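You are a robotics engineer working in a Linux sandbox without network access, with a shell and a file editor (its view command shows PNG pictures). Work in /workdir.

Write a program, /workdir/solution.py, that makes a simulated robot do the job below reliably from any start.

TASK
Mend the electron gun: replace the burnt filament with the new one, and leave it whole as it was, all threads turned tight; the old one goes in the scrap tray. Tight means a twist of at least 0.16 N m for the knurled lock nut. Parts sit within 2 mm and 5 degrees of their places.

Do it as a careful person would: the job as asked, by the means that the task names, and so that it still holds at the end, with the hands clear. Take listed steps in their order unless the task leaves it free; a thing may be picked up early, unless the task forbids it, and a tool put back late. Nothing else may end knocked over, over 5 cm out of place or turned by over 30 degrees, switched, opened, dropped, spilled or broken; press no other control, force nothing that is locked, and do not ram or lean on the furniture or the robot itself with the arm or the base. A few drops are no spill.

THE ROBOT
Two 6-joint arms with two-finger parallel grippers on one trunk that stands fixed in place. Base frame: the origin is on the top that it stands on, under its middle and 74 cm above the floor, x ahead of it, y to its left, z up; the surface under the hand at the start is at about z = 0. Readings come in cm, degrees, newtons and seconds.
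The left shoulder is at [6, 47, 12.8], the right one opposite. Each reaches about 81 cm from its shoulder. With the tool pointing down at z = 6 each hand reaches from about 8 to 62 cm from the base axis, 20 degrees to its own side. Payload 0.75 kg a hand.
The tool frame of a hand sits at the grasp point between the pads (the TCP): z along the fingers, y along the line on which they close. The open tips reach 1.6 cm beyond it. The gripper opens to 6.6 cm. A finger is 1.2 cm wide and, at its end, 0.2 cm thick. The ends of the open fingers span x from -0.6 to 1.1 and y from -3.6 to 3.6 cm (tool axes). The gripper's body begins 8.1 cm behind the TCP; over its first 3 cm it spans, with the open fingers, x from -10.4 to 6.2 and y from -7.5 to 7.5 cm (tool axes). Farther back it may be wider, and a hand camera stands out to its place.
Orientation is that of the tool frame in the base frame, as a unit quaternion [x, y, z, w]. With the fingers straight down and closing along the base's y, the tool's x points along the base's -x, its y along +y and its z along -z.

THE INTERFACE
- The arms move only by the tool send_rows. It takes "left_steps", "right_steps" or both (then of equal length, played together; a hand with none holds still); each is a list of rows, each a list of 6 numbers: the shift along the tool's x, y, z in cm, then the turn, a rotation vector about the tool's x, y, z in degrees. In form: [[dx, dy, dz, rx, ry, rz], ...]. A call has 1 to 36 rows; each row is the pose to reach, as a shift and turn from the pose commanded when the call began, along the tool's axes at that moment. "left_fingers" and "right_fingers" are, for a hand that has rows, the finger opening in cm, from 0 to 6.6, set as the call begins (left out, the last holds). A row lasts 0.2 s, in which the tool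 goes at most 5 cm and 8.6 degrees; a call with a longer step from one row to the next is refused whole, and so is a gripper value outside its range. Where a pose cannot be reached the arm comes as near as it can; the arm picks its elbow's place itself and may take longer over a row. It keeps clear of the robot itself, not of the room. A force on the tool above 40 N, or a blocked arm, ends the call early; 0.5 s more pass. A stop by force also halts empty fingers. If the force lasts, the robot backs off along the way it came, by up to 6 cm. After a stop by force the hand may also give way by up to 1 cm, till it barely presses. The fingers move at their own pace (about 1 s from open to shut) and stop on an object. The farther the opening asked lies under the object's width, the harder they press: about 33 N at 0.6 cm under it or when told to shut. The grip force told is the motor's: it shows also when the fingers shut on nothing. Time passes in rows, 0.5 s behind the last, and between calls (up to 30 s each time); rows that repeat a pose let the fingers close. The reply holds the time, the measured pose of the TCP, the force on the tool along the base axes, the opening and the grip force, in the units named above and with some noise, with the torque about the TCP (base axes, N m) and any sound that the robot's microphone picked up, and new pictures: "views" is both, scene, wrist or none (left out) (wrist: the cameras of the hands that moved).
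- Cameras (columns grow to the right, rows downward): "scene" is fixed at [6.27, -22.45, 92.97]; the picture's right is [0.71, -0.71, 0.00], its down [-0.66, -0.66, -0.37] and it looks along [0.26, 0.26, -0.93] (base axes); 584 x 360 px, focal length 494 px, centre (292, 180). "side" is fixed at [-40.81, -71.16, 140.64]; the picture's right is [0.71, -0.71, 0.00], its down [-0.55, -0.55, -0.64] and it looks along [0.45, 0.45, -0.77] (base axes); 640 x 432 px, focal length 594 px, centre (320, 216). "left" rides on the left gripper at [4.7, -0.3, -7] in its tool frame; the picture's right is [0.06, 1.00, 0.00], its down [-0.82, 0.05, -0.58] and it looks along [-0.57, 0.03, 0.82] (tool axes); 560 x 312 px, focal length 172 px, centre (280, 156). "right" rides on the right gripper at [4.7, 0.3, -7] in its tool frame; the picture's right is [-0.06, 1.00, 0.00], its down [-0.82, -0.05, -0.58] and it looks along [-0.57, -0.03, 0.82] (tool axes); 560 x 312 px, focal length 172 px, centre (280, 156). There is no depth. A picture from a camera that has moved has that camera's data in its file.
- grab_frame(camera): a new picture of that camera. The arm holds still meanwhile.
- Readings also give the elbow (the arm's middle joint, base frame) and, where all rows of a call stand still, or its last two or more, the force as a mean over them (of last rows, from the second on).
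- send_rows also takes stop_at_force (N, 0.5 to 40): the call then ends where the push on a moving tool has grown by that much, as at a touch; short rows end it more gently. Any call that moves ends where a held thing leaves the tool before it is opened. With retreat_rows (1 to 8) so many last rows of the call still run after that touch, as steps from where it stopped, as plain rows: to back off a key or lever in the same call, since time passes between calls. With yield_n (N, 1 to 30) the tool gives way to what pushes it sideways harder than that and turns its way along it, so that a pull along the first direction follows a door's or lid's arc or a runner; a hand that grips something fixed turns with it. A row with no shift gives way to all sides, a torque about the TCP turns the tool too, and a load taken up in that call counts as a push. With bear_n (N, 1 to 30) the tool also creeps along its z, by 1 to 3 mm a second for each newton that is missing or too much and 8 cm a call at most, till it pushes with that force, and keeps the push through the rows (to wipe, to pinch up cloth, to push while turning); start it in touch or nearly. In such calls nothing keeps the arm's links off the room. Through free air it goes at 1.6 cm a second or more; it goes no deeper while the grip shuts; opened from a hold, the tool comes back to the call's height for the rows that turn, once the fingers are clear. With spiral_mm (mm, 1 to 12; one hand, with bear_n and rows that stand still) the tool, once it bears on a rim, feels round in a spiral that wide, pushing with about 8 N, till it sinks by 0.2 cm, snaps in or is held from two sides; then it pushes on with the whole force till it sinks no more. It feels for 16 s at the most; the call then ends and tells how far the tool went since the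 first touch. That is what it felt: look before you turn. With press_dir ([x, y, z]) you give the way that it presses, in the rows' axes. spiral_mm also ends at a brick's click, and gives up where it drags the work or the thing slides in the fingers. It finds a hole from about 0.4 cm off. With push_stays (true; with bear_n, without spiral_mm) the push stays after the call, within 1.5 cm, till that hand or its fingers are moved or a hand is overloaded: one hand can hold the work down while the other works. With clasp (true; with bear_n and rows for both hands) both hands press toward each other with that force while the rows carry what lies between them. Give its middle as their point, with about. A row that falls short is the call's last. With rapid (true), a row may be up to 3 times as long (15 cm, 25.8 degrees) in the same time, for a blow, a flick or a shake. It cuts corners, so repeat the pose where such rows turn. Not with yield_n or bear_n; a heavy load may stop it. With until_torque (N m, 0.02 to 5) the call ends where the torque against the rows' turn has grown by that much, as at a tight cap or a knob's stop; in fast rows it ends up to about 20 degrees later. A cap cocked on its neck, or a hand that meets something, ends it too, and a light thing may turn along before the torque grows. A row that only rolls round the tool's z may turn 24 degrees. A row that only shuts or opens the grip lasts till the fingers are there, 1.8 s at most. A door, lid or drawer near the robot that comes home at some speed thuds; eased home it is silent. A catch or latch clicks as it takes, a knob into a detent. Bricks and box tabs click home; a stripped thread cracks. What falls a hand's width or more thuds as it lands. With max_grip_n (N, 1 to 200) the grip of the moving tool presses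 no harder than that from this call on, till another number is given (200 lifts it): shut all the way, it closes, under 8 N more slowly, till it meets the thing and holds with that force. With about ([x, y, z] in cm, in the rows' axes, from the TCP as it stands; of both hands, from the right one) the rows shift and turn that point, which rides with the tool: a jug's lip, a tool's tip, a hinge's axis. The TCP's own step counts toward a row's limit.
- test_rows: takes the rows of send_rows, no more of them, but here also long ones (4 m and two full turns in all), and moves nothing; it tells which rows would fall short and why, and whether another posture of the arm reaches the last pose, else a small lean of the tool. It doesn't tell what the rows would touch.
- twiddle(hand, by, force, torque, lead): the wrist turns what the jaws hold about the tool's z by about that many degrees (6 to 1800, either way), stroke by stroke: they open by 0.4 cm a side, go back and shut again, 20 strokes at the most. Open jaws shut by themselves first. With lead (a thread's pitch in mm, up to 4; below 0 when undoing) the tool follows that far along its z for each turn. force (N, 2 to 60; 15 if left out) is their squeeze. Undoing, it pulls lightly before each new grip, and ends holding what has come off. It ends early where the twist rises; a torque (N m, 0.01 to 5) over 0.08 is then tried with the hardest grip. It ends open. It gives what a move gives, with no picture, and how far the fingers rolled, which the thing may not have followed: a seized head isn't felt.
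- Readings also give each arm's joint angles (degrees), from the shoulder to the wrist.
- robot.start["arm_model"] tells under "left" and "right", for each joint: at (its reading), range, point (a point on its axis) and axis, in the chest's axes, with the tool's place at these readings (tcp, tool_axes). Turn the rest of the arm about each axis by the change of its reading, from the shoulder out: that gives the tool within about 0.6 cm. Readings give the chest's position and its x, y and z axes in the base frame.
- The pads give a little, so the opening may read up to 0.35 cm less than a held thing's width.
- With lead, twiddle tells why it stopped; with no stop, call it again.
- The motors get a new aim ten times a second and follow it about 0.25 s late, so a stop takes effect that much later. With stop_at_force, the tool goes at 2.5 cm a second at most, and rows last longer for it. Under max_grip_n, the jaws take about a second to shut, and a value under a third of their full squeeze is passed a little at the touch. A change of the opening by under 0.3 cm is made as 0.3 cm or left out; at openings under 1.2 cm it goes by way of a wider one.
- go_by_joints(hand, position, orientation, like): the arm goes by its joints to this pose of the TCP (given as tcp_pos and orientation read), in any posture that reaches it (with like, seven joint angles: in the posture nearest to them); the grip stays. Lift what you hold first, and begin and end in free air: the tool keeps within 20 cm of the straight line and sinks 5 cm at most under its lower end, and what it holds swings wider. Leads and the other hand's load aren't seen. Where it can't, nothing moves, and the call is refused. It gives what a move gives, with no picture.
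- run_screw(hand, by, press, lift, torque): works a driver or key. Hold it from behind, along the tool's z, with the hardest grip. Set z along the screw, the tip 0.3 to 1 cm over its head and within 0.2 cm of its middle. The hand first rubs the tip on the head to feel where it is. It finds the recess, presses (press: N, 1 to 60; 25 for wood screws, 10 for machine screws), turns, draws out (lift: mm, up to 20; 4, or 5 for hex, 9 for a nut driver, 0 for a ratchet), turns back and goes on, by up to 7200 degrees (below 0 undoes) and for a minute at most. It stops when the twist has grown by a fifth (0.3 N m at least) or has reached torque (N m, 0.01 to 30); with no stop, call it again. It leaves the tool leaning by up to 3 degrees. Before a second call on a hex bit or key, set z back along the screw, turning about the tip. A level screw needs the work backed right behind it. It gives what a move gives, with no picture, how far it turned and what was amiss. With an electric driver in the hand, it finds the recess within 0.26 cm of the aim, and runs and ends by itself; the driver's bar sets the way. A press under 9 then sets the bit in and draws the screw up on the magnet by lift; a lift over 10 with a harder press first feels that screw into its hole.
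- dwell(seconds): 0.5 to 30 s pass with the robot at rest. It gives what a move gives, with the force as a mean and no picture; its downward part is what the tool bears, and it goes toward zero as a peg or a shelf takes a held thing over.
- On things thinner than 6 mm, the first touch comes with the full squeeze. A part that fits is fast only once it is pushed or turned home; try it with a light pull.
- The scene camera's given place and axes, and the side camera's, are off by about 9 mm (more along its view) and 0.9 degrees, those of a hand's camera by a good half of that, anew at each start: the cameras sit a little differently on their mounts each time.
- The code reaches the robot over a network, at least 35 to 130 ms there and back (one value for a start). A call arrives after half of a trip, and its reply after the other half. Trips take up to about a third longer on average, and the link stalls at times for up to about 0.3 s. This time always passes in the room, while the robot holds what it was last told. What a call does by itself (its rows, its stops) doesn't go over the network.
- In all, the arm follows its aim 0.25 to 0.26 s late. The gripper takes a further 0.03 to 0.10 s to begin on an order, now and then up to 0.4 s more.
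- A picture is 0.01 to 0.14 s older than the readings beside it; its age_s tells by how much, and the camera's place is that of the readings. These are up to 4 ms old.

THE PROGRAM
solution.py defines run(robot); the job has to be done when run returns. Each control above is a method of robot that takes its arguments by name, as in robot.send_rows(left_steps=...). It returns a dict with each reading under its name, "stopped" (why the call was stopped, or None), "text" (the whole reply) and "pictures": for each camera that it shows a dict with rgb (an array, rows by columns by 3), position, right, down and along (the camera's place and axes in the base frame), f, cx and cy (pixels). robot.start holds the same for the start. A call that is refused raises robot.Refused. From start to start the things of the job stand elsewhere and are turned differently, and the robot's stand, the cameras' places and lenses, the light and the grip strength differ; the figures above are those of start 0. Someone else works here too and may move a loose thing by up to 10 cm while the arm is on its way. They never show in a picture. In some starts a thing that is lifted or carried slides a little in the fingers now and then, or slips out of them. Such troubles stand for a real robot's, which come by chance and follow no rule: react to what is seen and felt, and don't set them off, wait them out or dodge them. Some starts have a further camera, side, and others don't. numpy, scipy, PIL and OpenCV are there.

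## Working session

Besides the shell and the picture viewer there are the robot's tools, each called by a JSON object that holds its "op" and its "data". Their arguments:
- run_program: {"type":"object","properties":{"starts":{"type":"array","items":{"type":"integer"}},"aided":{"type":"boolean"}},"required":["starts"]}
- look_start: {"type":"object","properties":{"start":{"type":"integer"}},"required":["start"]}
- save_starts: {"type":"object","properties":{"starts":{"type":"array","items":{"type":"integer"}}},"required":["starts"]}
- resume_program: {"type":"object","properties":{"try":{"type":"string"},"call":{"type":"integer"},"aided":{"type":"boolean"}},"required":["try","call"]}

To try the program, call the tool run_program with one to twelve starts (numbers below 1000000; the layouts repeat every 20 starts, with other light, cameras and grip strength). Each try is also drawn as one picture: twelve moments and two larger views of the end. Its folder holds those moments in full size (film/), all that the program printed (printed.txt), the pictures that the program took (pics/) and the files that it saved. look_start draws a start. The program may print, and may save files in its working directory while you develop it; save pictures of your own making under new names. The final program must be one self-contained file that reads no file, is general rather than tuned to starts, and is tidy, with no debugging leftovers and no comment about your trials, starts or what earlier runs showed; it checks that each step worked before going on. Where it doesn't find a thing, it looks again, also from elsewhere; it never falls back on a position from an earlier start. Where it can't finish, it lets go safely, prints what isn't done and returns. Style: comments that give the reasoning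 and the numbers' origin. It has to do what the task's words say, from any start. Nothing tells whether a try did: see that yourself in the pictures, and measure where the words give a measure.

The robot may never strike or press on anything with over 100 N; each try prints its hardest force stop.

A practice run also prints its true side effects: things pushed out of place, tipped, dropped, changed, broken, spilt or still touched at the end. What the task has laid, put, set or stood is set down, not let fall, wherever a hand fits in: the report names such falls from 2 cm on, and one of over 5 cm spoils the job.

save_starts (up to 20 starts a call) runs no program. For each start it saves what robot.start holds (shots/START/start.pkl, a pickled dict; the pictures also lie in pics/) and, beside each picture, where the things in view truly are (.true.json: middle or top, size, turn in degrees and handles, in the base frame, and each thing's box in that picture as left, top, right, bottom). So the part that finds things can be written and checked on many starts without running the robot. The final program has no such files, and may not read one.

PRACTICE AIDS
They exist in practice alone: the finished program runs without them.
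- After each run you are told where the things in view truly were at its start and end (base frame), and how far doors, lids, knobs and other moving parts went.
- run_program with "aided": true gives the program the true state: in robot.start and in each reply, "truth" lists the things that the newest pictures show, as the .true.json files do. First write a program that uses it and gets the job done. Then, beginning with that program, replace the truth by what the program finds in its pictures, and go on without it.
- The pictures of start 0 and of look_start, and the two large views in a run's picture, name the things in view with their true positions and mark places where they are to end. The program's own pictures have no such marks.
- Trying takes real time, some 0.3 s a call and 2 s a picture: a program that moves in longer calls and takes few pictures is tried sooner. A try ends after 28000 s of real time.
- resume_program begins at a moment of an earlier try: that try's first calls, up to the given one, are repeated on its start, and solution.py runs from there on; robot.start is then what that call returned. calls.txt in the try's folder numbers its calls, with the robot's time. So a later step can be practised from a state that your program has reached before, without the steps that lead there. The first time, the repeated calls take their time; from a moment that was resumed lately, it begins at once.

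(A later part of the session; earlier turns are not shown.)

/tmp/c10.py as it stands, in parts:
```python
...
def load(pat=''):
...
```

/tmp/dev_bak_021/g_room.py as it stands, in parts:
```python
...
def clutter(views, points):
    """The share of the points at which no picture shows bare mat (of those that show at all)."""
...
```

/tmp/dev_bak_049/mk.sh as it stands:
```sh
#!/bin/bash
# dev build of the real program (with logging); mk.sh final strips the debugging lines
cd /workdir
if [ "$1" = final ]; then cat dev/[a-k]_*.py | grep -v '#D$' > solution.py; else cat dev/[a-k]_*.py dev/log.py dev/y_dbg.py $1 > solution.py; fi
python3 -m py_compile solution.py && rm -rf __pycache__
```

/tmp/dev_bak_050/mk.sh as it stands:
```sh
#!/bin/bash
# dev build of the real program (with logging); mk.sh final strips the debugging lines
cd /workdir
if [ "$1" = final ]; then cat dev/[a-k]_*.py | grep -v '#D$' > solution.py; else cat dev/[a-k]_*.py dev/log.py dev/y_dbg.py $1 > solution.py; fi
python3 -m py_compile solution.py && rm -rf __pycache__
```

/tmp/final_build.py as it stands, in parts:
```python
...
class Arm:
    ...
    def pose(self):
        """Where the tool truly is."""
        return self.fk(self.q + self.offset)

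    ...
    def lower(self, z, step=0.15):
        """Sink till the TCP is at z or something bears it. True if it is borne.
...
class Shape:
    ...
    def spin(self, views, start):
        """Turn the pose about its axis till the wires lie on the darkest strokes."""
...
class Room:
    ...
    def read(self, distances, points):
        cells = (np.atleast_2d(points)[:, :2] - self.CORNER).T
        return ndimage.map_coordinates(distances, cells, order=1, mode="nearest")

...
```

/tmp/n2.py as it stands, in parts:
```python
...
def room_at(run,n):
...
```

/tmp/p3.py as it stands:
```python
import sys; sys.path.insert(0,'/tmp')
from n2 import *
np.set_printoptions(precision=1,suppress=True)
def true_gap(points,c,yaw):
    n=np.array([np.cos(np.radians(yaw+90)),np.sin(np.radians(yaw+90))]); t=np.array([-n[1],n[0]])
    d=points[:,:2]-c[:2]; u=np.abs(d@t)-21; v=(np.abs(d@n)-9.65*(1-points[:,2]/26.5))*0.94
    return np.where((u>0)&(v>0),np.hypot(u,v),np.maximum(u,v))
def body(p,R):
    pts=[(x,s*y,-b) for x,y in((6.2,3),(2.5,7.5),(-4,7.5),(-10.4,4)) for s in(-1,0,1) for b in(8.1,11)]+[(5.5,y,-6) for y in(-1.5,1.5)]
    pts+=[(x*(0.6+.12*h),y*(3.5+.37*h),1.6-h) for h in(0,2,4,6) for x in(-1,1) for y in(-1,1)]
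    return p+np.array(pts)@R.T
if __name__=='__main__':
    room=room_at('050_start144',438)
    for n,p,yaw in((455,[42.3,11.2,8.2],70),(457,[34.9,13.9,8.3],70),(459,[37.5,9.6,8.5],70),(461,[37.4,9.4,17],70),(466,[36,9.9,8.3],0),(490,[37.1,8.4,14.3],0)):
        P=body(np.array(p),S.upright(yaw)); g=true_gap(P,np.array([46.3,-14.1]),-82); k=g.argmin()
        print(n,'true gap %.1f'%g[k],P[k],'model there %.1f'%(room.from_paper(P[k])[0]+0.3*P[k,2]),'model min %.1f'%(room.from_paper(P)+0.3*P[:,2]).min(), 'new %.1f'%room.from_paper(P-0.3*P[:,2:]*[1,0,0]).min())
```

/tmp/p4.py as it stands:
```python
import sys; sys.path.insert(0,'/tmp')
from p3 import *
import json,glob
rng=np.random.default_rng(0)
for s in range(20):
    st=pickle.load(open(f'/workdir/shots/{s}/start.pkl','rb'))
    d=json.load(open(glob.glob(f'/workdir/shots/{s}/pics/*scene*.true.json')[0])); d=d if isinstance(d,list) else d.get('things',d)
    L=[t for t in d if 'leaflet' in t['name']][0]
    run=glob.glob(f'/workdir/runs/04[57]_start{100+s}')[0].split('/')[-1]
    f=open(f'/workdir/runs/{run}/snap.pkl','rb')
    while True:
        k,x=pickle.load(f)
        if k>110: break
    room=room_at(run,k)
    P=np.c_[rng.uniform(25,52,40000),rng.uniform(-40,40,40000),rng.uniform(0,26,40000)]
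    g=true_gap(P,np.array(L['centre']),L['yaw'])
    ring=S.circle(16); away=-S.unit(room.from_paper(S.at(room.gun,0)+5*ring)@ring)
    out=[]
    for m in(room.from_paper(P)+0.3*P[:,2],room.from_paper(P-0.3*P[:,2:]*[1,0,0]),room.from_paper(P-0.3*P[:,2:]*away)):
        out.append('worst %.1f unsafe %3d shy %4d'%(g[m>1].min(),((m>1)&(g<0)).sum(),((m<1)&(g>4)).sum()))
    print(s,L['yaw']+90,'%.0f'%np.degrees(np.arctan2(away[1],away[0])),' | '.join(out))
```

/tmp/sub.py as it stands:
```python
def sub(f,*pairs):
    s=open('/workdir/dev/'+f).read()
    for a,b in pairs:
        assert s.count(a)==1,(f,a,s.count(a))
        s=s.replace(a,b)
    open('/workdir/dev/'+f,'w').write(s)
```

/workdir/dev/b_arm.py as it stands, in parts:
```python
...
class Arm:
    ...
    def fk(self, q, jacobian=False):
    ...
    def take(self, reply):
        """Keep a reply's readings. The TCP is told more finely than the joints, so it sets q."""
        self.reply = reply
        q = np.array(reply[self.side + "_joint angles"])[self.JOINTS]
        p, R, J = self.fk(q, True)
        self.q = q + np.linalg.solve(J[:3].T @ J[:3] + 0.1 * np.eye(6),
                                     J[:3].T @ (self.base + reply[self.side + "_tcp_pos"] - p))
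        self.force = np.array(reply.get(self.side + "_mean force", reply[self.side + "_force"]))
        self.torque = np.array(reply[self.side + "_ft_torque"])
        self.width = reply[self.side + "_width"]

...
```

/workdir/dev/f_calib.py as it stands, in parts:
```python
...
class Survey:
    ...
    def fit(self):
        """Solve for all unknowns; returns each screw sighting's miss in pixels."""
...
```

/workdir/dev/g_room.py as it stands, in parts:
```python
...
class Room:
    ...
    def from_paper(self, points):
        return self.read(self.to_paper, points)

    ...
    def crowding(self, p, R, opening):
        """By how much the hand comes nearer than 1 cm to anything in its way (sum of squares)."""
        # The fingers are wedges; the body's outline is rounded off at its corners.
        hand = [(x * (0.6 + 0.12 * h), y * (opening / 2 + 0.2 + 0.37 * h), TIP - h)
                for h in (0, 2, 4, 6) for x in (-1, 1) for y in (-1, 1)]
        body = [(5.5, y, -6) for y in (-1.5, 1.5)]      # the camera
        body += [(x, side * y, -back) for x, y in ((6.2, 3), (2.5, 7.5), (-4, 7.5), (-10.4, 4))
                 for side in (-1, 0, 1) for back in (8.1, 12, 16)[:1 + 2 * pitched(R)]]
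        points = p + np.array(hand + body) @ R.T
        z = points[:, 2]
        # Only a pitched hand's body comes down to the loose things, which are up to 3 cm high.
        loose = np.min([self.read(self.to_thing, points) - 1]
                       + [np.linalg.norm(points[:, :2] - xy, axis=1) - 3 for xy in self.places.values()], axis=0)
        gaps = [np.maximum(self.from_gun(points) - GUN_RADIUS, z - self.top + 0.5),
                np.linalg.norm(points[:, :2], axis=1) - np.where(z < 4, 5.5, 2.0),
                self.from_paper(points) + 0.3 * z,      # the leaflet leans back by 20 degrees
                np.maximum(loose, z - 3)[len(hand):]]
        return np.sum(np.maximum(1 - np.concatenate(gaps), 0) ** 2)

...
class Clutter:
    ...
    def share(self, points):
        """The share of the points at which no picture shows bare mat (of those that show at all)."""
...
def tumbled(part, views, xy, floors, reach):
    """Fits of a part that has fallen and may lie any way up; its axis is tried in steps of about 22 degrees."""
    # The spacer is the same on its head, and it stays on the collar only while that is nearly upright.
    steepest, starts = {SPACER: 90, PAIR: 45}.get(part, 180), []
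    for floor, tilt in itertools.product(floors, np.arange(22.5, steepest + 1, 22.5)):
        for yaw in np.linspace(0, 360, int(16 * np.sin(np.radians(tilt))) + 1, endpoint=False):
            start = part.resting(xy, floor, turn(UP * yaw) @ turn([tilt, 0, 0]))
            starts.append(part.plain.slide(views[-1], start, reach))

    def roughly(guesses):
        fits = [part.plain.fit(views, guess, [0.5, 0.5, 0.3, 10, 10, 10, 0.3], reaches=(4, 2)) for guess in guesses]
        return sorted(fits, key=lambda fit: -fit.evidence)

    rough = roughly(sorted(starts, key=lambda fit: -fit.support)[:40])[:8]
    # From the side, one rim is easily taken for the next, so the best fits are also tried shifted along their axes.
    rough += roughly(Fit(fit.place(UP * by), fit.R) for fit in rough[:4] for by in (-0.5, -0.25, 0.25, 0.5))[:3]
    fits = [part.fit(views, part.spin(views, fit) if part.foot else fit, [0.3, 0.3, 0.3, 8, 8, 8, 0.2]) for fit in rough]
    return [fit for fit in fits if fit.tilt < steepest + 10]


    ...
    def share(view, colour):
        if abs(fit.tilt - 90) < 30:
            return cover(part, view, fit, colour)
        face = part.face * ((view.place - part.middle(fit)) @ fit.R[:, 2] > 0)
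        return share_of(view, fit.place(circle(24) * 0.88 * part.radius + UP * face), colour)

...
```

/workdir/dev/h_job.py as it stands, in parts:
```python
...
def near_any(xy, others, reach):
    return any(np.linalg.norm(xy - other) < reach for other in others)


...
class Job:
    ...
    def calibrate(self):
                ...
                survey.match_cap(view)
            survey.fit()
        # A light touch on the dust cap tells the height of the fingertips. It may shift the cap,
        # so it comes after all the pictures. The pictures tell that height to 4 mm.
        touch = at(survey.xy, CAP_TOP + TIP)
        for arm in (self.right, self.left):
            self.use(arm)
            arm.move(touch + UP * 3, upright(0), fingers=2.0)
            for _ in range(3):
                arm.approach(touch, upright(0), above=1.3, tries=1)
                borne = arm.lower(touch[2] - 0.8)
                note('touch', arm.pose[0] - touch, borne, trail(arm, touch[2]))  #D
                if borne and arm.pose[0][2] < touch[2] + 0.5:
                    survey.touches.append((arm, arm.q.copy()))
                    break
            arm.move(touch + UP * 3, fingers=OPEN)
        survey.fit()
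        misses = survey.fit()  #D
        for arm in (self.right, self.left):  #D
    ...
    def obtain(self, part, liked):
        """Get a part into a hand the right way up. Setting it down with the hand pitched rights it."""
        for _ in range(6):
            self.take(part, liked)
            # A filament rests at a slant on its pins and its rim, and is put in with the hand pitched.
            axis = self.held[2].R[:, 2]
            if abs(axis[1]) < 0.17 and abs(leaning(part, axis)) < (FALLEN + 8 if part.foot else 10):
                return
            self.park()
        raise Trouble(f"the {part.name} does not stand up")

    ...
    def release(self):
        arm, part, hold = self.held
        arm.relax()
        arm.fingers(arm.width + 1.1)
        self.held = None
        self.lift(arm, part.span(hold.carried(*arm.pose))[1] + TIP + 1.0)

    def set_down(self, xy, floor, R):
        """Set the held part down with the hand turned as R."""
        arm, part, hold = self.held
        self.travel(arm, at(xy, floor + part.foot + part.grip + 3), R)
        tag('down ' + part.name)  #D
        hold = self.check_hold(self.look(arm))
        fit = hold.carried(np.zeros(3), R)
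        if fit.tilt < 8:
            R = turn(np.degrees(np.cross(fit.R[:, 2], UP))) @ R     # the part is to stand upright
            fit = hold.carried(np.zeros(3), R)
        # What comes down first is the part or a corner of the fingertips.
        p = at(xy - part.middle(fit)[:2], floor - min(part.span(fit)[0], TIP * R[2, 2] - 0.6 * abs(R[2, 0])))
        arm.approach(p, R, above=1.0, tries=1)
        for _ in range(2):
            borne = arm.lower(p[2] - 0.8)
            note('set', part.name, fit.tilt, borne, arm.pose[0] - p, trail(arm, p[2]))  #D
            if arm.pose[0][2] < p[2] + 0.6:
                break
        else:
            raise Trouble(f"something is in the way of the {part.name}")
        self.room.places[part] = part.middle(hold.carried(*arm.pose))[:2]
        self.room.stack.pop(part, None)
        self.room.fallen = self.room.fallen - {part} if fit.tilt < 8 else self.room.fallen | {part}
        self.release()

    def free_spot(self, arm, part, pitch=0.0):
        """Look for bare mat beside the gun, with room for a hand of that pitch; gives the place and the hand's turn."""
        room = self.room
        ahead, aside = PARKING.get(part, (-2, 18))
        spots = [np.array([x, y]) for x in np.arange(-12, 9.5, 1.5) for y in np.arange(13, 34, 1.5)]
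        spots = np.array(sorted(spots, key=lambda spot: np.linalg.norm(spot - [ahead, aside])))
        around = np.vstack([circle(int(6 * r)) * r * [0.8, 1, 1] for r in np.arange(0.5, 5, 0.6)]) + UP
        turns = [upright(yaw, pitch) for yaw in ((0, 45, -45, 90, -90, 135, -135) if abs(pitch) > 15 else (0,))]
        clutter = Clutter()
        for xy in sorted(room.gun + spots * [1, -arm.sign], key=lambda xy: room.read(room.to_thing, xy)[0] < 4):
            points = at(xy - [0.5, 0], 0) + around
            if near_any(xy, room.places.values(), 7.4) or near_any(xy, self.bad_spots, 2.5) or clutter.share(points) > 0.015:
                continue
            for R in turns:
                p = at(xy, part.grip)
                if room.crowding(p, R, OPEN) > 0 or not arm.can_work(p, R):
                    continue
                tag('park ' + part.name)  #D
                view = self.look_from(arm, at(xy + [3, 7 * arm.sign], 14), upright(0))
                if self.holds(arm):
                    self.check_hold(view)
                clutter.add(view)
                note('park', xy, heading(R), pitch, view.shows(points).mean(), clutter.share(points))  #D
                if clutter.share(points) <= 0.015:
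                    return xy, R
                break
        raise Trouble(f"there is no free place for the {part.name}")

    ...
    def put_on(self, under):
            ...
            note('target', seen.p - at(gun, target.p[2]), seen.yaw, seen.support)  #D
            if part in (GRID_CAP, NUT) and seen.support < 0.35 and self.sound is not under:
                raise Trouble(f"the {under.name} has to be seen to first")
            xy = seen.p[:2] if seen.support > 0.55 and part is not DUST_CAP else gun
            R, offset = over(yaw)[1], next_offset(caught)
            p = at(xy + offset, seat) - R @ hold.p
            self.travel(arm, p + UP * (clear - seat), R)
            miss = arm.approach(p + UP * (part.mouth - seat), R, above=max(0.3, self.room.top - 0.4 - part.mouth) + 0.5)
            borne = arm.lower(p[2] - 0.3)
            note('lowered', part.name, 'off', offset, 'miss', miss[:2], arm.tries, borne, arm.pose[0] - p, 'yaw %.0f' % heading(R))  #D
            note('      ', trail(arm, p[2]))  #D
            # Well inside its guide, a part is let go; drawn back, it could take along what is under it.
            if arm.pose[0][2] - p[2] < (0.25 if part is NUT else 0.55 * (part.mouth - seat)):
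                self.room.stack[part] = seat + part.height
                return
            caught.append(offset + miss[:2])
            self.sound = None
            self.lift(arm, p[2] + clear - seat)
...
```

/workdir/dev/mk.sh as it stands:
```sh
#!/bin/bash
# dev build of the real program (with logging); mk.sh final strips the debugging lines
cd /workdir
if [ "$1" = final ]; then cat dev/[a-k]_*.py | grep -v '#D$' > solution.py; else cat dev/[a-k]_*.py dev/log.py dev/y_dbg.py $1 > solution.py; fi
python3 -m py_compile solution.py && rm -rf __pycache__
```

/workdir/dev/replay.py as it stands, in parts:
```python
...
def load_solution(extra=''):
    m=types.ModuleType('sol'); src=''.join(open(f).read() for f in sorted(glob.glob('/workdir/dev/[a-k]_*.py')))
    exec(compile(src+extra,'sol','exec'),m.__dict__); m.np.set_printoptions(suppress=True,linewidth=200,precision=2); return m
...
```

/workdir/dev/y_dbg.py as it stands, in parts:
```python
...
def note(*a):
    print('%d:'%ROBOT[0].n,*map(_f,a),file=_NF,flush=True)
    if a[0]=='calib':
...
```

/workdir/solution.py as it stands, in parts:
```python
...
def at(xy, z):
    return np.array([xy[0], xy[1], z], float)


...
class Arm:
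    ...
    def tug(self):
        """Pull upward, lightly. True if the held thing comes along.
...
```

```bash
cd /workdir && python3 - <<'EOF'
s=open('/tmp/p4.py').read()
a=s.index("    run=glob"); b=s.index("    P=np.c_")
s=s[:a]+'''    runs=[r.split('/')[-2] for r in sorted(glob.glob('/workdir/runs/0[45]*/snap.pkl')) if int(r.split('/')[-2].split('start')[1])%20==s and 'resume' not in r]
    room=None
    for run in runs[::-1]:
        try:
            f=open(f'/workdir/runs/{run}/snap.pkl','rb')
            while True:
                k,x=pickle.load(f)
                if k>110: break
            room=room_at(run,k); break
        except Exception as e: pass
    if room is None: print(s,'no log'); continue
'''+s[b:]
open('/tmp/p4.py','w').write(s)
EOF
timeout 550 python3 /tmp/p4.py; df -h /workdir | tail -1; du -sh runs
```

```text
0 2.0 -0 worst -1.5 unsafe  36 shy   17 | worst -0.1 unsafe   3 shy   21 | worst -0.1 unsafe   3 shy   21
1 6.0 0 worst -2.0 unsafe  65 shy    0 | worst -0.1 unsafe   2 shy    0 | worst -0.1 unsafe   2 shy    0
2 -1.0 -7 worst -2.3 unsafe 135 shy 2063 | worst -0.2 unsafe   6 shy 2448 | worst -0.2 unsafe   6 shy 2467
3 -6.0 -4 worst -1.8 unsafe  48 shy    0 | worst 0.9 unsafe   0 shy    0 | worst 0.9 unsafe   0 shy    0
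4 8.0 -0 worst -2.5 unsafe 231 shy  121 | worst -0.6 unsafe  24 shy  208 | worst -0.6 unsafe  24 shy  208
5 18.0 18 worst -1.7 unsafe 185 shy  955 | worst -1.5 unsafe 157 shy 1155 | worst -1.5 unsafe 159 shy 1324
6 2.0 6 worst -1.3 unsafe  37 shy    0 | worst 0.2 unsafe   0 shy    0 | worst 0.2 unsafe   0 shy    0
7 3.0 7 worst -1.5 unsafe  56 shy    0 | worst 0.3 unsafe   0 shy    0 | worst 0.3 unsafe   0 shy    0
8 -1.0 0 worst -1.9 unsafe  81 shy    0 | worst 0.5 unsafe   0 shy    0 | worst 0.5 unsafe   0 shy    0
9 -2.0 -0 worst -1.5 unsafe  52 shy    0 | worst 0.6 unsafe   0 shy    0 | worst 0.6 unsafe   0 shy    0
10 4.0 4 worst -1.0 unsafe  14 shy    0 | worst 0.5 unsafe   0 shy    0 | worst 0.5 unsafe   0 shy    0
11 3.0 0 worst -0.9 unsafe  21 shy    0 | worst 0.0 unsafe   0 shy    0 | worst 0.0 unsafe   0 shy    0
12 no log
13 no log
14 no log
15 no log
16 0.0 0 worst -1.5 unsafe  56 shy    0 | worst 0.5 unsafe   0 shy    0 | worst 0.5 unsafe   0 shy    0
17 no log
18 no log
19 9.0 0 worst -1.7 unsafe 184 shy   39 | worst -0.5 unsafe   7 shy   73 | worst -0.5 unsafe   7 shy   73
/dev/vda        252G  9.2G   72G  12% /
7.2G	runs
```

```bash
cd /workdir && cat > /tmp/e51.py <<'EOF'
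import sys; sys.path.insert(0,'/tmp')
from sub import sub
sub('/workdir/dev/g_room.py',
 ("                self.from_paper(points) + 0.3 * z,      # the leaflet leans back by 20 degrees\n",
  "                self.from_paper(points - np.outer(z, [0.3, 0, 0])),     # the leaflet leans back by 20 degrees\n"),
 ("    fits = [part.fit(views, part.spin(views, fit) if part.foot else fit, [0.3, 0.3, 0.3, 8, 8, 8, 0.2]) for fit in rough]\n",
  "    fits = [part.fit(views, part.spin(views, fit) if part.foot else fit, [0.3, 0.3, 0.3, 8, 8, 8, 0.2])\n            for fit in rough]\n"))
sub('/workdir/dev/h_job.py',
 ("        for _ in range(6):\n            self.release()\n","        for _ in range(3):\n            self.release()\n"),
 ("            borne = arm.lower(p[2] - 0.8)\n","            arm.lower(p[2] - 0.8)\n"),
 ("note('set', part.name, fit.tilt, borne, ","note('set', part.name, fit.tilt, "),
 ("            borne = arm.lower(p[2] - 0.3)\n","            arm.lower(p[2] - 0.3)\n"),
 ("arm.tries, borne, arm.pose[0] - p","arm.tries, arm.pose[0] - p"),
 ("            if near_any(xy, room.places.values(), 7.4) or near_any(xy, self.bad_spots, 2.5) or clutter.share(points) > 0.015:\n",
  "            taken = near_any(xy, room.places.values(), 7.4) or near_any(xy, self.bad_spots, 2.5)\n            if taken or clutter.share(points) > 0.015:\n"))
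EOF
cat /tmp/sub.py; python3 /tmp/e51.py; sed -n 603,618p dev/h_job.py; sed -n 55,138p dev/f_calib.py; for f in dev/[a-k]_*.py; do echo "$f: head[$(head -3 $f | cut -c1-12 | tr '\n' '|')] tail[$(tail -3 $f | cut -c1-12 | tr '\n' '|')]"; done
```

```text
def sub(f,*pairs):
    s=open('/workdir/dev/'+f).read()
    for a,b in pairs:
        assert s.count(a)==1,(f,a,s.count(a))
        s=s.replace(a,b)
    open('/workdir/dev/'+f,'w').write(s)

    def unscrew(self):
        """Turn the held nut to the left till a light pull lifts it."""
        arm = self.held[0]
        arm.relax()
        for stroke in range(10):
            arm.roll(SWING - arm.wound, 7 if stroke == 0 else 12)
            p = arm.pose[0]  #D
            free = arm.tug()
            note('unscrew', stroke, p - at(self.room.gun, 0), np.array(arm.log))  #D
            if free:
                return
            self.regrip(arm, -SWING)
        raise Trouble("the lock nut does not come off")

    def nudge(self, arm, part, R, within):
            return False
        _, which, pixels, middle, yaw = match
        if first:
            self.xy, self.yaw = np.array([middle.real, middle.imag]), yaw
        self.sights.append((view, which, pixels))
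        return True

    def match(self, view):
        """Take the screws that lie near where they are expected; the mount alone may put them 1 cm off."""
        pixels, points = self.candidates(view)
        if len(points) == 0:
            return False
        apart = np.linalg.norm(self.screws()[:, None, :2] - points, axis=2)
        which = np.flatnonzero(apart.min(1) < 1.5)
        if len(which):
            self.sights.append((view, which, pixels[apart.argmin(1)[which]]))
        return len(which) > 0

    def own(self, arm):
        return [view for view, _, _ in self.sights if view.arm is arm]

    def use(self, views):
        """Take in those of an arm's pictures that can be matched by now.

        One with less than three screws in view has to wait till others have shown where they are.
        """
        for view in views:
            own = self.own(view.arm)
            if view not in own:
                view.update()
                if self.match(view) if len(own) >= 2 else self.recognise(view):
                    self.fit()

    def sound(self, arm):
        """Whether the fit is good, and has the turned pictures that tell the camera's mount."""
        turns = [view.q[5] for view in self.own(arm)]
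        return len(turns) >= 6 and np.ptp(turns) > 100 and np.median(self.fit()) < 0.6

    def match_cap(self, view):
        """The cap stands at the height of the work, so it pins the fit down where that matters."""
        start = Fit(at(self.xy + self.cap, DUST_CAP.seat))
        if view.shows(start.place(DUST_CAP.points)).mean() > 0.6:
            fit = DUST_CAP.fit([view], start, [0.5, 0.5, 0.1, 0, 0, 0, 0.3], guess=DUST_CAP.slide(view, start, 0.6))
            if fit.support > 0.5:
                self.caps.append((view, view.project(fit.place(UP * DUST_CAP.face))))

    def fit(self):
        """Solve for all unknowns; returns each screw sighting's miss in pixels."""
        arms = list(dict.fromkeys(view.arm for view, _, _ in self.sights))
        views = set(sight[0] for sight in self.sights + self.caps)

        def misses(x):
            self.xy, self.yaw, self.cap = x[:2].copy(), x[2], x[3:5].copy()
            for arm, own in zip(arms, x[5:].reshape(-1, 15)):
                arm.offset, arm.mount_error, arm.base = np.split(own.copy(), [6, 12])
            for view in views:
                view.update()
            screws, cap = self.screws(), at(self.xy + self.cap, DUST_CAP.seat + DUST_CAP.face)
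            out = [(view.project(screws[which]) - pixels).ravel() / 0.2 for view, which, pixels in self.sights]
            out += [(view.project(cap) - pixel) / 0.2 for view, pixel in self.caps]
            for arm, q in self.touches:
                p, R = arm.fk(q + arm.offset)
                out.append([(p[2] + TIP * R[2, 2] - CAP_TOP) / 0.02])
            return np.concatenate(out + [self.cap / 0.08, (x[5:].reshape(-1, 15) / self.SPREAD).ravel()])

        x = np.concatenate([self.xy, [self.yaw], self.cap] + [np.r_[a.offset, a.mount_error, a.base] for a in arms])
        x = least_squares(misses, x, loss="soft_l1", f_scale=2.0, max_nfev=25, ftol=1e-4).x
        count = sum(len(which) for _, which, _ in self.sights)
        return 0.2 * np.linalg.norm(misses(x)[:2 * count].reshape(-1, 2), axis=1)


def find_dust_cap(view):
    """The red cap: a red patch of its size with dark mat round it, unlike those on the leaflet."""
    grey, found = view.rgb.min(2).astype(np.float32), []
    for pixels in patches(ndimage.binary_opening(colour_mask(view, "red")), 25):
        point = view.on_level(pixels.mean(0), CAP_TOP - 0.6)
        radius = np.sqrt(len(pixels) / np.pi) / view.scale(point)
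        if not 1.7 < radius < 3.3 or np.linalg.norm(point[:2]) > 60:
            continue
        ring = view.project(at(point, 0) + 9.5 * circle(48))
        paper = np.mean(view.sample(ring[None], grey)) / view.rgb[pixels[:, 1], pixels[:, 0], 0].mean()
        found.append((paper, *point[:2]))
    return np.array(min(found)[1:]) if found else None

dev/a_head.py: head[import conte|import itert||] tail[def at(xy, z|    return n||]
dev/b_arm.py: head[|# ----------||] tail[    def look|        retu||]
dev/c_view.py: head[|# ----------||] tail[        foun|    return n||]
dev/d_shape.py: head[||# ----------|] tail[    # The mi|    share = |    return (|]
dev/e_parts.py: head[|# ----------||] tail[OLD = Part("|NEW = Part("|POST = Shape|]
dev/f_calib.py: head[|# ----------||] tail[        foun|    return n||]
dev/g_room.py: head[||# ----------|] tail[    if max(s|        retu|    return f|]
dev/h_job.py: head[||# ----------|] tail[        for |            |            |]
dev/k_run.py: head[||def run(robo|] tail[    job.with|    robot.gr|    print("T|]Traceback (most recent call last):
  File "/tmp/e51.py", line 3, in <module>
    sub('/workdir/dev/g_room.py',
    ~~~^^^^^^^^^^^^^^^^^^^^^^^^^^
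     ("                self.from_paper(points) + 0.3 * z,      # the leaflet leans back by 20 degrees\n",
     ^^^^^^^^^^^^^^^^^^^^^^^^^^^^^^^^^^^^^^^^^^^^^^^^^^^^^^^^^^^^^^^^^^^^^^^^^^^^^^^^^^^^^^^^^^^^^^^^^^^^
      "                self.from_paper(points - np.outer(z, [0.3, 0, 0])),     # the leaflet leans back by 20 degrees\n"),
      ^^^^^^^^^^^^^^^^^^^^^^^^^^^^^^^^^^^^^^^^^^^^^^^^^^^^^^^^^^^^^^^^^^^^^^^^^^^^^^^^^^^^^^^^^^^^^^^^^^^^^^^^^^^^^^^^^^^^
     ("    fits = [part.fit(views, part.spin(views, fit) if part.foot else fit, [0.3, 0.3, 0.3, 8, 8, 8, 0.2]) for fit in rough]\n",
     ^^^^^^^^^^^^^^^^^^^^^^^^^^^^^^^^^^^^^^^^^^^^^^^^^^^^^^^^^^^^^^^^^^^^^^^^^^^^^^^^^^^^^^^^^^^^^^^^^^^^^^^^^^^^^^^^^^^^^^^^^^^^^^^
      "    fits = [part.fit(views, part.spin(views, fit) if part.foot else fit, [0.3, 0.3, 0.3, 8, 8, 8, 0.2])\n            for fit in rough]\n"))
      ^^^^^^^^^^^^^^^^^^^^^^^^^^^^^^^^^^^^^^^^^^^^^^^^^^^^^^^^^^^^^^^^^^^^^^^^^^^^^^^^^^^^^^^^^^^^^^^^^^^^^^^^^^^^^^^^^^^^^^^^^^^^^^^^^^^^^^^^^^^^
  File "/tmp/sub.py", line 2, in sub
    s=open('/workdir/dev/'+f).read()
      ~~~~^^^^^^^^^^^^^^^^^^^
FileNotFoundError: [Errno 2] No such file or directory: '/workdir/dev//workdir/dev/g_room.py'
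```

```bash
cd /workdir && sed -i "s#'/workdir/dev/#'#" /tmp/e51.py && cat >> /tmp/e51.py <<'EOF'
sub('h_job.py',
 ("            p = arm.pose[0]  #D\n            free = arm.tug()\n            note('unscrew', stroke, p - at(self.room.gun, 0), np.array(arm.log))  #D\n            if free:\n",
  "            note('unscrew', stroke, arm.pose[0] - at(self.room.gun, 0))  #D\n            if arm.tug():\n"))
import glob
files=sorted(glob.glob('/workdir/dev/[a-k]_*.py'))
for k,f in enumerate(files):
    s=open(f).read().strip('\n')
    open(f,'w').write(('\n\n' if k else '')+s+'\n')
EOF
python3 /tmp/e51.py && dev/mk.sh final && awk 'length>120{print FILENAME": "FNR": "length}' solution.py; grep -n -E "note\(|tag\(|\.log\b|open\(|pickle|truth|#D|start[0-9]|trial|earlier run" solution.py; python3 -m pyflakes solution.py 2>&1 | head; python3 -m pycodestyle --max-line-length=120 solution.py 2>&1 | head; python3 - <<'EOF'
import ast,re,collections
src=open('/workdir/solution.py').read(); t=ast.parse(src)
words=collections.Counter(re.findall(r'\w+',src))
for n in ast.walk(t):
    if isinstance(n,(ast.FunctionDef,ast.ClassDef)) and words[n.name]<2: print('unused',n.name)
    if isinstance(n,ast.FunctionDef):
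        st={x.id for x in ast.walk(n) if isinstance(x,ast.Name) and isinstance(x.ctx,ast.Store)}|{a.arg for a in n.args.args}
        ld={x.id for x in ast.walk(n) if isinstance(x,ast.Name) and isinstance(x.ctx,ast.Load)}
        if st-ld-{'_','self'}: print(n.name,st-ld-{'_','self'})
import builtins
defined={x.id for x in ast.walk(t) if isinstance(x,ast.Name) and isinstance(x.ctx,ast.Store)}|{x.arg for x in ast.walk(t) if isinstance(x,ast.arg)}|{x.name for x in ast.walk(t) if isinstance(x,(ast.FunctionDef,ast.ClassDef,ast.ExceptHandler))}|{(a.asname or a.name) for x in ast.walk(t) if isinstance(x,(ast.Import,ast.ImportFrom)) for a in x.names}|set(dir(builtins))
print('undefined',{x.id for x in ast.walk(t) if isinstance(x,ast.Name)}-defined)
print('glob unused',[x.id for n in t.body if isinstance(n,ast.Assign) for x in ast.walk(n.targets[0]) if isinstance(x,ast.Name) and words[x.id]<2])
ast_st={x.attr for x in ast.walk(t) if isinstance(x,ast.Attribute) and isinstance(x.ctx,ast.Store)}; ast_ld={x.attr for x in ast.walk(t) if isinstance(x,ast.Attribute) and isinstance(x.ctx,ast.Load)}
print('attrs unused',ast_st-ast_ld, 'triple blanks',src.count('\n\n\n\n'))
EOF
```

```text
970:                found.append((abs(np.log(size / 1.05)) + 1 - roundness, xy))
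python3.13: No module named pyflakes
python3.13: No module named pycodestyle
take {'R'}
undefined set()
glob unused []
attrs unused set() triple blanks 0
```

```bash
cd /workdir && python3 - <<'EOF'
import sys; sys.path.insert(0,'/tmp')
from sub import sub
sub('b_arm.py',("        p, R, J = self.fk(q, True)\n","        p, _, J = self.fk(q, True)\n"))
EOF
dev/mk.sh final && cp solution.py /tmp/final_051.py && md5sum solution.py
```

```text
5fcce758f4798ae5a026a3011bfc6417  solution.py
```

{"op": "run_program", "data": {"starts": [152,153,154,155,156,157,158,159,160,161,162,164]}}

```text
start 152: the program ran to its end; ended at 1454 s after 752 calls; force stops 0; side effects: none; picture: runs/051_start152/film.png
truly, at the start (base frame, cm): new filament middle [25.0, -5.5, 2.5], turned 142.0 degrees; dust cap middle [23.0, -0.5, 9.3], turned -90.0 degrees; knurled lock nut middle [23.0, -0.5, 7.3], turned -90.0 degrees; scrap top [35.2, 15.7, 0.4], turned -88.0 degrees; scrap tray middle [35.2, 15.7, 1.3], turned -88.0 degrees; filament holder middle [24.2, 13.2, 0.8], turned -99.0 degrees; leaflet middle [52.1, 1.0, 13.3], turned -91.0 degrees
truly, at the end (base frame, cm): new filament middle [23.0, -0.5, 7.9], turned 91.0 degrees; centring collar middle [23.0, -0.5, 8.0], turned -89.0 degrees; copper spacer middle [23.0, -0.5, 8.7], turned -89.0 degrees; dust cap middle [23.0, -0.5, 9.3], turned -92.0 degrees; knurled lock nut middle [23.0, -0.5, 7.3], turned -110.0 degrees; burnt filament middle [35.0, 15.4, 1.9], turned -140.0 degrees; scrap top [35.2, 15.7, 0.4], turned -88.0 degrees; filament holder middle [24.2, 13.2, 0.8], turned -99.0 degrees; scrap tray middle [35.2, 15.7, 1.3], turned -88.0 degrees; curing box door middle [45.7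, 73.9, 25.2], turned to 0.0 degrees (shut 0.0, open 110.0); curing box middle [35.1, 77.0, 24.5], turned 90.0 degrees
truly, parts that move: curing box door turns from 0 (shut) to 110 (open) degrees: 0 at the start, 0 to 0 on the way, 0 at the end
Hitch: the part left the right hand.
The gun is mended.

start 153: the program ran to its end; ended at 1332 s after 692 calls; force stops 0; side effects: none; picture: runs/051_start153/film.png
truly, at the start (base frame, cm): new filament middle [34.5, -3.0, 1.5], turned 112.0 degrees; dust cap middle [23.0, -0.5, 9.3], turned -90.0 degrees; knurled lock nut middle [23.0, -0.5, 7.3], turned -90.0 degrees; scrap top [36.5, 7.1, 0.4], turned -91.0 degrees; scrap tray middle [36.5, 7.1, 1.3], turned -91.0 degrees; filament holder middle [25.4, 15.2, 0.8], turned -69.0 degrees; leaflet middle [53.9, -3.6, 13.3], turned -93.0 degrees
truly, at the end (base frame, cm): new filament middle [23.0, -0.5, 7.9], turned 91.0 degrees; dust cap middle [23.0, -0.4, 9.3], turned -89.0 degrees; knurled lock nut middle [23.0, -0.5, 7.3], turned -109.0 degrees; burnt filament middle [37.6, 7.1, 1.7], turned -90.0 degrees; scrap top [36.6, 7.1, 0.4], turned -91.0 degrees; filament holder middle [25.4, 15.2, 0.8], turned -69.0 degrees; scrap tray middle [36.6, 7.1, 1.3], turned -91.0 degrees
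The gun is mended.

start 154: the program ran to its end; ended at 1342 s after 707 calls; force stops 0; side effects: none; picture: runs/051_start154/film.png
truly, at the start (base frame, cm): new filament middle [21.6, -8.3, 1.3], turned -7.0 degrees; dust cap middle [23.0, -0.5, 9.3], turned -90.0 degrees; knurled lock nut middle [23.0, -0.5, 7.3], turned -90.0 degrees; scrap top [33.9, 20.6, 0.4], turned -92.0 degrees; scrap tray middle [33.9, 20.6, 1.3], turned -92.0 degrees; filament holder middle [18.6, 13.4, 0.8], turned -130.0 degrees; leaflet middle [55.7, -1.6, 13.3], turned -88.0 degrees
truly, at the end (base frame, cm): new filament middle [23.0, -0.5, 7.9], turned 91.0 degrees; dust cap middle [23.0, -0.5, 9.3], turned -90.0 degrees; knurled lock nut middle [23.0, -0.5, 7.3], turned -109.0 degrees; burnt filament middle [33.8, 20.4, 1.9], turned -89.0 degrees; scrap top [33.9, 20.6, 0.4], turned -92.0 degrees; scrap tray middle [33.9, 20.6, 1.3], turned -92.0 degrees; filament holder middle [18.6, 13.4, 0.8], turned -130.0 degrees; curing box middle [35.1, 77.0, 24.5], turned 90.0 degrees
The gun is mended.

start 155: the program ran to its end; ended at 1557 s after 820 calls; force stops 0; side effects: none; picture: runs/051_start155/film.png
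truly, at the start (base frame, cm): new filament middle [16.0, 13.2, 1.5], turned -139.0 degrees; dust cap middle [23.0, -0.5, 9.3], turned -90.0 degrees; knurled lock nut middle [23.0, -0.5, 7.3], turned -90.0 degrees; scrap top [34.8, 15.2, 0.4], turned -96.0 degrees; scrap tray middle [34.8, 15.2, 1.3], turned -96.0 degrees; filament holder middle [25.2, 12.6, 0.8], turned -95.0 degrees; leaflet middle [53.7, 10.4, 13.3], turned -94.0 degrees
truly, at the end (base frame, cm): new filament middle [23.0, -0.5, 7.9], turned 90.0 degrees; centring collar middle [23.0, -0.5, 8.0], turned -89.0 degrees; copper spacer middle [23.0, -0.5, 8.7], turned -89.0 degrees; dust cap middle [23.0, -0.5, 9.2], turned -91.0 degrees; knurled lock nut middle [23.0, -0.5, 7.3], turned -142.0 degrees; burnt filament middle [35.9, 15.0, 1.7], turned -89.0 degrees; scrap top [34.8, 15.3, 0.4], turned -96.0 degrees; filament holder middle [25.2, 12.6, 0.8], turned -95.0 degrees; scrap tray middle [34.8, 15.3, 1.3], turned -96.0 degrees; curing box door middle [45.7, 73.9, 25.2], turned to 0.0 degrees (shut 0.0, open 110.0); curing box middle [35.1, 77.0, 24.5], turned 90.0 degrees
truly, parts that move: curing box door turns from 0 (shut) to 110 (open) degrees: 0 at the start, 0 to 0 on the way, 0 at the end
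The gun is mended.

start 156: the program ran to its end; ended at 1294 s after 666 calls; force stops 0; side effects: none; picture: runs/051_start156/film.png
truly, at the start (base frame, cm): new filament middle [36.1, 9.7, 1.5], turned -144.0 degrees; dust cap middle [23.0, 4.5, 9.3], turned -90.0 degrees; knurled lock nut middle [23.0, 4.5, 7.3], turned -90.0 degrees; scrap top [37.7, 23.7, 0.4], turned -86.0 degrees; leaflet middle [54.1, -2.7, 13.3], turned -90.0 degrees; scrap tray middle [37.7, 23.7, 1.3], turned -86.0 degrees; filament holder middle [23.5, 24.4, 0.8], turned -121.0 degrees
truly, at the end (base frame, cm): new filament middle [23.0, 4.5, 7.9], turned -89.0 degrees; centring collar middle [22.9, 4.5, 8.0], turned -86.0 degrees; copper spacer middle [23.0, 4.5, 8.7], turned -87.0 degrees; dust cap middle [23.0, 4.5, 9.3], turned -97.0 degrees; knurled lock nut middle [23.0, 4.5, 7.3], turned -148.0 degrees; burnt filament middle [37.7, 23.5, 1.9], turned -89.0 degrees; scrap top [37.7, 23.7, 0.4], turned -86.0 degrees; filament holder middle [23.5, 24.4, 0.8], turned -121.0 degrees; scrap tray middle [37.7, 23.7, 1.3], turned -86.0 degrees
The gun is mended.

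start 157: the program ran to its end; ended at 1347 s after 695 calls; force stops 0; side effects: none; picture: runs/051_start157/film.png
truly, at the start (base frame, cm): new filament middle [10.1, 3.6, 1.5], turned -163.0 degrees; dust cap middle [23.0, -0.5, 9.3], turned -90.0 degrees; knurled lock nut middle [23.0, -0.5, 7.3], turned -90.0 degrees; scrap top [34.4, 6.2, 0.4], turned -74.0 degrees; filament holder middle [19.3, 17.8, 0.8], turned -83.0 degrees; scrap tray middle [34.4, 6.2, 1.3], turned -74.0 degrees; leaflet middle [54.3, 9.4, 13.3], turned -84.0 degrees
truly, at the end (base frame, cm): new filament middle [23.0, -0.5, 7.9], turned 90.0 degrees; centring collar middle [23.0, -0.5, 8.0], turned -89.0 degrees; copper spacer middle [23.0, -0.5, 8.7], turned -89.0 degrees; dust cap middle [23.0, -0.5, 9.3], turned -90.0 degrees; knurled lock nut middle [23.0, -0.5, 7.3], turned -111.0 degrees; burnt filament middle [33.2, 6.1, 1.7], turned -90.0 degrees; scrap top [34.4, 6.2, 0.4], turned -74.0 degrees; filament holder middle [19.3, 17.8, 0.8], turned -83.0 degrees; scrap tray middle [34.4, 6.2, 1.3], turned -74.0 degrees
The gun is mended.

start 158: the program ran to its end; ended at 1288 s after 649 calls; force stops 0; side effects: none; picture: runs/051_start158/film.png
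truly, at the start (base frame, cm): new filament middle [19.6, 4.4, 2.5], turned 124.0 degrees; dust cap middle [18.0, -0.5, 9.3], turned -90.0 degrees; knurled lock nut middle [18.0, -0.5, 7.3], turned -90.0 degrees; scrap top [20.2, 20.1, 0.4], turned -92.0 degrees; filament holder middle [30.9, 3.1, 0.8], turned -97.0 degrees; leaflet middle [48.5, -7.5, 13.3], turned -87.0 degrees; scrap tray middle [20.2, 20.1, 1.3], turned -92.0 degrees
truly, at the end (base frame, cm): new filament middle [18.0, -0.5, 7.9], turned -90.0 degrees; centring collar middle [18.0, -0.5, 8.0], turned -89.0 degrees; copper spacer middle [18.0, -0.5, 8.7], turned -89.0 degrees; dust cap middle [18.1, -0.5, 9.3], turned -82.0 degrees; knurled lock nut middle [18.0, -0.5, 7.3], turned -139.0 degrees; burnt filament middle [20.2, 20.1, 1.9], turned -79.0 degrees; scrap top [20.2, 20.1, 0.4], turned -92.0 degrees; scrap tray middle [20.2, 20.1, 1.3], turned -92.0 degrees; curing box middle [30.1, 77.0, 24.5], turned 90.0 degrees; leaflet middle [48.5, -7.5, 13.3], turned -87.0 degrees; filament holder middle [30.9, 3.1, 0.8], turned -97.0 degrees
The gun is mended.

start 159: the program ran to its end; ended at 1399 s after 698 calls; force stops 0; side effects: none; picture: runs/051_start159/film.png
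truly, at the start (base frame, cm): new filament middle [22.1, 5.1, 2.5], turned -36.0 degrees; dust cap middle [18.0, -0.5, 9.3], turned -90.0 degrees; knurled lock nut middle [18.0, -0.5, 7.3], turned -90.0 degrees; scrap top [32.8, 19.6, 0.4], turned -84.0 degrees; scrap tray middle [32.8, 19.6, 1.3], turned -84.0 degrees; leaflet middle [47.9, -12.3, 13.3], turned -81.0 degrees; filament holder middle [17.7, 13.3, 0.8], turned -80.0 degrees
truly, at the end (base frame, cm): new filament middle [18.0, -0.5, 7.9], turned -90.0 degrees; centring collar middle [18.0, -0.5, 8.0], turned -90.0 degrees; copper spacer middle [17.9, -0.5, 8.7], turned -90.0 degrees; dust cap middle [18.0, -0.5, 9.3], turned -97.0 degrees; knurled lock nut middle [18.0, -0.5, 7.3], turned -147.0 degrees; burnt filament middle [33.9, 19.2, 1.7], turned -90.0 degrees; scrap top [32.9, 19.5, 0.4], turned -84.0 degrees; scrap tray middle [32.9, 19.5, 1.3], turned -84.0 degrees; filament holder middle [17.7, 13.3, 0.8], turned -80.0 degrees; leaflet middle [47.9, -12.3, 13.3], turned -81.0 degrees
The gun is mended.

start 160: the program ran to its end; ended at 1320 s after 704 calls; force stops 0; side effects: none; picture: runs/051_start160/film.png
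truly, at the start (base frame, cm): new filament middle [31.5, -6.7, 1.5], turned -143.0 degrees; dust cap middle [23.0, -0.5, 9.3], turned -90.0 degrees; knurled lock nut middle [23.0, -0.5, 7.3], turned -90.0 degrees; scrap top [36.1, 7.0, 0.4], turned -90.0 degrees; scrap tray middle [36.1, 7.0, 1.3], turned -90.0 degrees; filament holder middle [24.0, 13.5, 0.8], turned -91.0 degrees; leaflet middle [55.2, -6.0, 13.3], turned -88.0 degrees
truly, at the end (base frame, cm): new filament middle [23.0, -0.5, 7.9], turned -89.0 degrees; dust cap middle [22.9, -0.5, 9.3], turned -91.0 degrees; knurled lock nut middle [23.0, -0.5, 7.3], turned -177.0 degrees; burnt filament middle [37.2, 6.8, 1.7], turned -89.0 degrees; scrap top [36.1, 6.9, 0.4], turned -90.0 degrees; filament holder middle [24.0, 13.5, 0.8], turned -91.0 degrees; scrap tray middle [36.1, 6.9, 1.3], turned -90.0 degrees; curing box middle [35.1, 77.0, 24.5], turned 90.0 degrees
The gun is mended.

start 161: the program ran to its end; ended at 1373 s after 735 calls; force stops 0; side effects: none; picture: runs/051_start161/film.png
truly, at the start (base frame, cm): new filament middle [32.3, -2.4, 1.5], turned -5.0 degrees; dust cap middle [23.0, -0.5, 9.3], turned -90.0 degrees; knurled lock nut middle [23.0, -0.5, 7.3], turned -90.0 degrees; scrap top [36.0, 22.6, 0.4], turned -84.0 degrees; leaflet middle [53.5, -10.6, 13.3], turned -84.0 degrees; filament holder middle [23.1, 17.3, 0.8], turned -82.0 degrees; scrap tray middle [36.0, 22.6, 1.3], turned -84.0 degrees
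truly, at the end (base frame, cm): new filament middle [23.0, -0.5, 7.9], turned 91.0 degrees; dust cap middle [23.0, -0.5, 9.3], turned -90.0 degrees; knurled lock nut middle [23.0, -0.5, 7.3], turned -114.0 degrees; burnt filament middle [35.9, 22.6, 1.9], turned -90.0 degrees; scrap top [36.0, 22.6, 0.4], turned -84.0 degrees; filament holder middle [23.1, 17.3, 0.8], turned -82.0 degrees; scrap tray middle [36.0, 22.6, 1.3], turned -84.0 degrees; curing box door middle [45.7, 73.9, 25.2], turned to 0.0 degrees (shut 0.0, open 110.0); curing box middle [35.1, 77.0, 24.5], turned 90.0 degrees; leaflet middle [53.5, -10.6, 13.3], turned -84.0 degrees
truly, parts that move: curing box door turns from 0 (shut) to 110 (open) degrees: 0 at the start, 0 to 0 on the way, 0 at the end
The gun is mended.

start 162: the program ran to its end; ended at 1390 s after 708 calls; force stops 0; side effects: none; picture: runs/051_start162/film.png
truly, at the start (base frame, cm): new filament middle [9.1, 3.9, 1.5], turned 164.0 degrees; dust cap middle [18.0, -0.5, 9.3], turned -90.0 degrees; knurled lock nut middle [18.0, -0.5, 7.3], turned -90.0 degrees; scrap top [31.4, 17.1, 0.4], turned -76.0 degrees; leaflet middle [41.1, -12.7, 13.3], turned -91.0 degrees; scrap tray middle [31.4, 17.1, 1.3], turned -76.0 degrees; filament holder middle [19.7, 18.4, 0.8], turned -114.0 degrees
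truly, at the end (base frame, cm): new filament middle [18.0, -0.5, 7.9], turned 90.0 degrees; centring collar middle [18.0, -0.5, 8.0], turned -90.0 degrees; copper spacer middle [18.0, -0.5, 8.7], turned -90.0 degrees; dust cap middle [18.0, -0.5, 9.3], turned -91.0 degrees; knurled lock nut middle [18.0, -0.5, 7.3], turned -172.0 degrees; burnt filament middle [31.3, 16.9, 1.9], turned -89.0 degrees; scrap top [31.5, 17.1, 0.4], turned -76.0 degrees; filament holder middle [19.7, 18.4, 0.8], turned -114.0 degrees; scrap tray middle [31.5, 17.1, 1.3], turned -76.0 degrees; leaflet middle [41.1, -12.7, 13.3], turned -91.0 degrees; curing box middle [30.1, 77.0, 24.5], turned 90.0 degrees
The gun is mended.

start 164: the program ran to its end; ended at 1312 s after 678 calls; force stops 0; side effects: none; picture: runs/051_start164/film.png
truly, at the start (base frame, cm): new filament middle [26.8, 3.9, 1.5], turned 146.0 degrees; dust cap middle [18.0, -0.5, 9.3], turned -90.0 degrees; knurled lock nut middle [18.0, -0.5, 7.3], turned -90.0 degrees; scrap top [36.4, 17.1, 0.4], turned -108.0 degrees; leaflet middle [46.3, -14.1, 13.3], turned -82.0 degrees; scrap tray middle [36.4, 17.1, 1.3], turned -108.0 degrees; filament holder middle [21.2, 16.7, 0.8], turned -91.0 degrees
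truly, at the end (base frame, cm): new filament middle [18.0, -0.5, 7.9], turned 90.0 degrees; centring collar middle [18.0, -0.5, 8.0], turned -89.0 degrees; copper spacer middle [18.0, -0.5, 8.7], turned -89.0 degrees; dust cap middle [18.0, -0.5, 9.3], turned -90.0 degrees; knurled lock nut middle [18.0, -0.5, 7.3], turned -141.0 degrees; burnt filament middle [36.4, 16.8, 1.9], turned -90.0 degrees; scrap top [36.5, 17.1, 0.4], turned -108.0 degrees; filament holder middle [21.2, 16.7, 0.8], turned -91.0 degrees; scrap tray middle [36.5, 17.1, 1.3], turned -108.0 degrees; leaflet middle [46.3, -14.1, 13.3], turned -82.0 degrees
The gun is mended.
```

```bash
cd /workdir && grep -n until_torque runs/051_start152/calls.txt | tail -2 | cut -c1-400; tail -3 runs/051_start152/calls.txt | cut -c1-300; ls runs/051_start152/film | tr '\n' ' '; python3 - <<'EOF'
import cv2,glob,numpy as np
ims=[]
for d in sorted(glob.glob('/workdir/runs/051_*')):
    im=cv2.imread(d+'/film.png')[602:998,0:640]; im=cv2.resize(im,(480,297),interpolation=cv2.INTER_AREA)
    cv2.putText(im,d[-3:],(5,290),0,0.7,(255,255,255),2); ims.append(im)
cv2.imwrite('/tmp/ends.png',np.vstack([np.hstack(ims[k:k+3]) for k in range(0,12,3)]))
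EOF
```

```text
750 1447.3 s send_rows
751 1449.3 s send_rows
752 1454.2 s send_rows
00_0s.png 01_46s.png 02_98s.png 03_142s.png 04_223s.png 05_356s.png 06_532s.png 07_681s.png 08_840s.png 09_985s.png 10_1219s.png 11_1454s.png 
```

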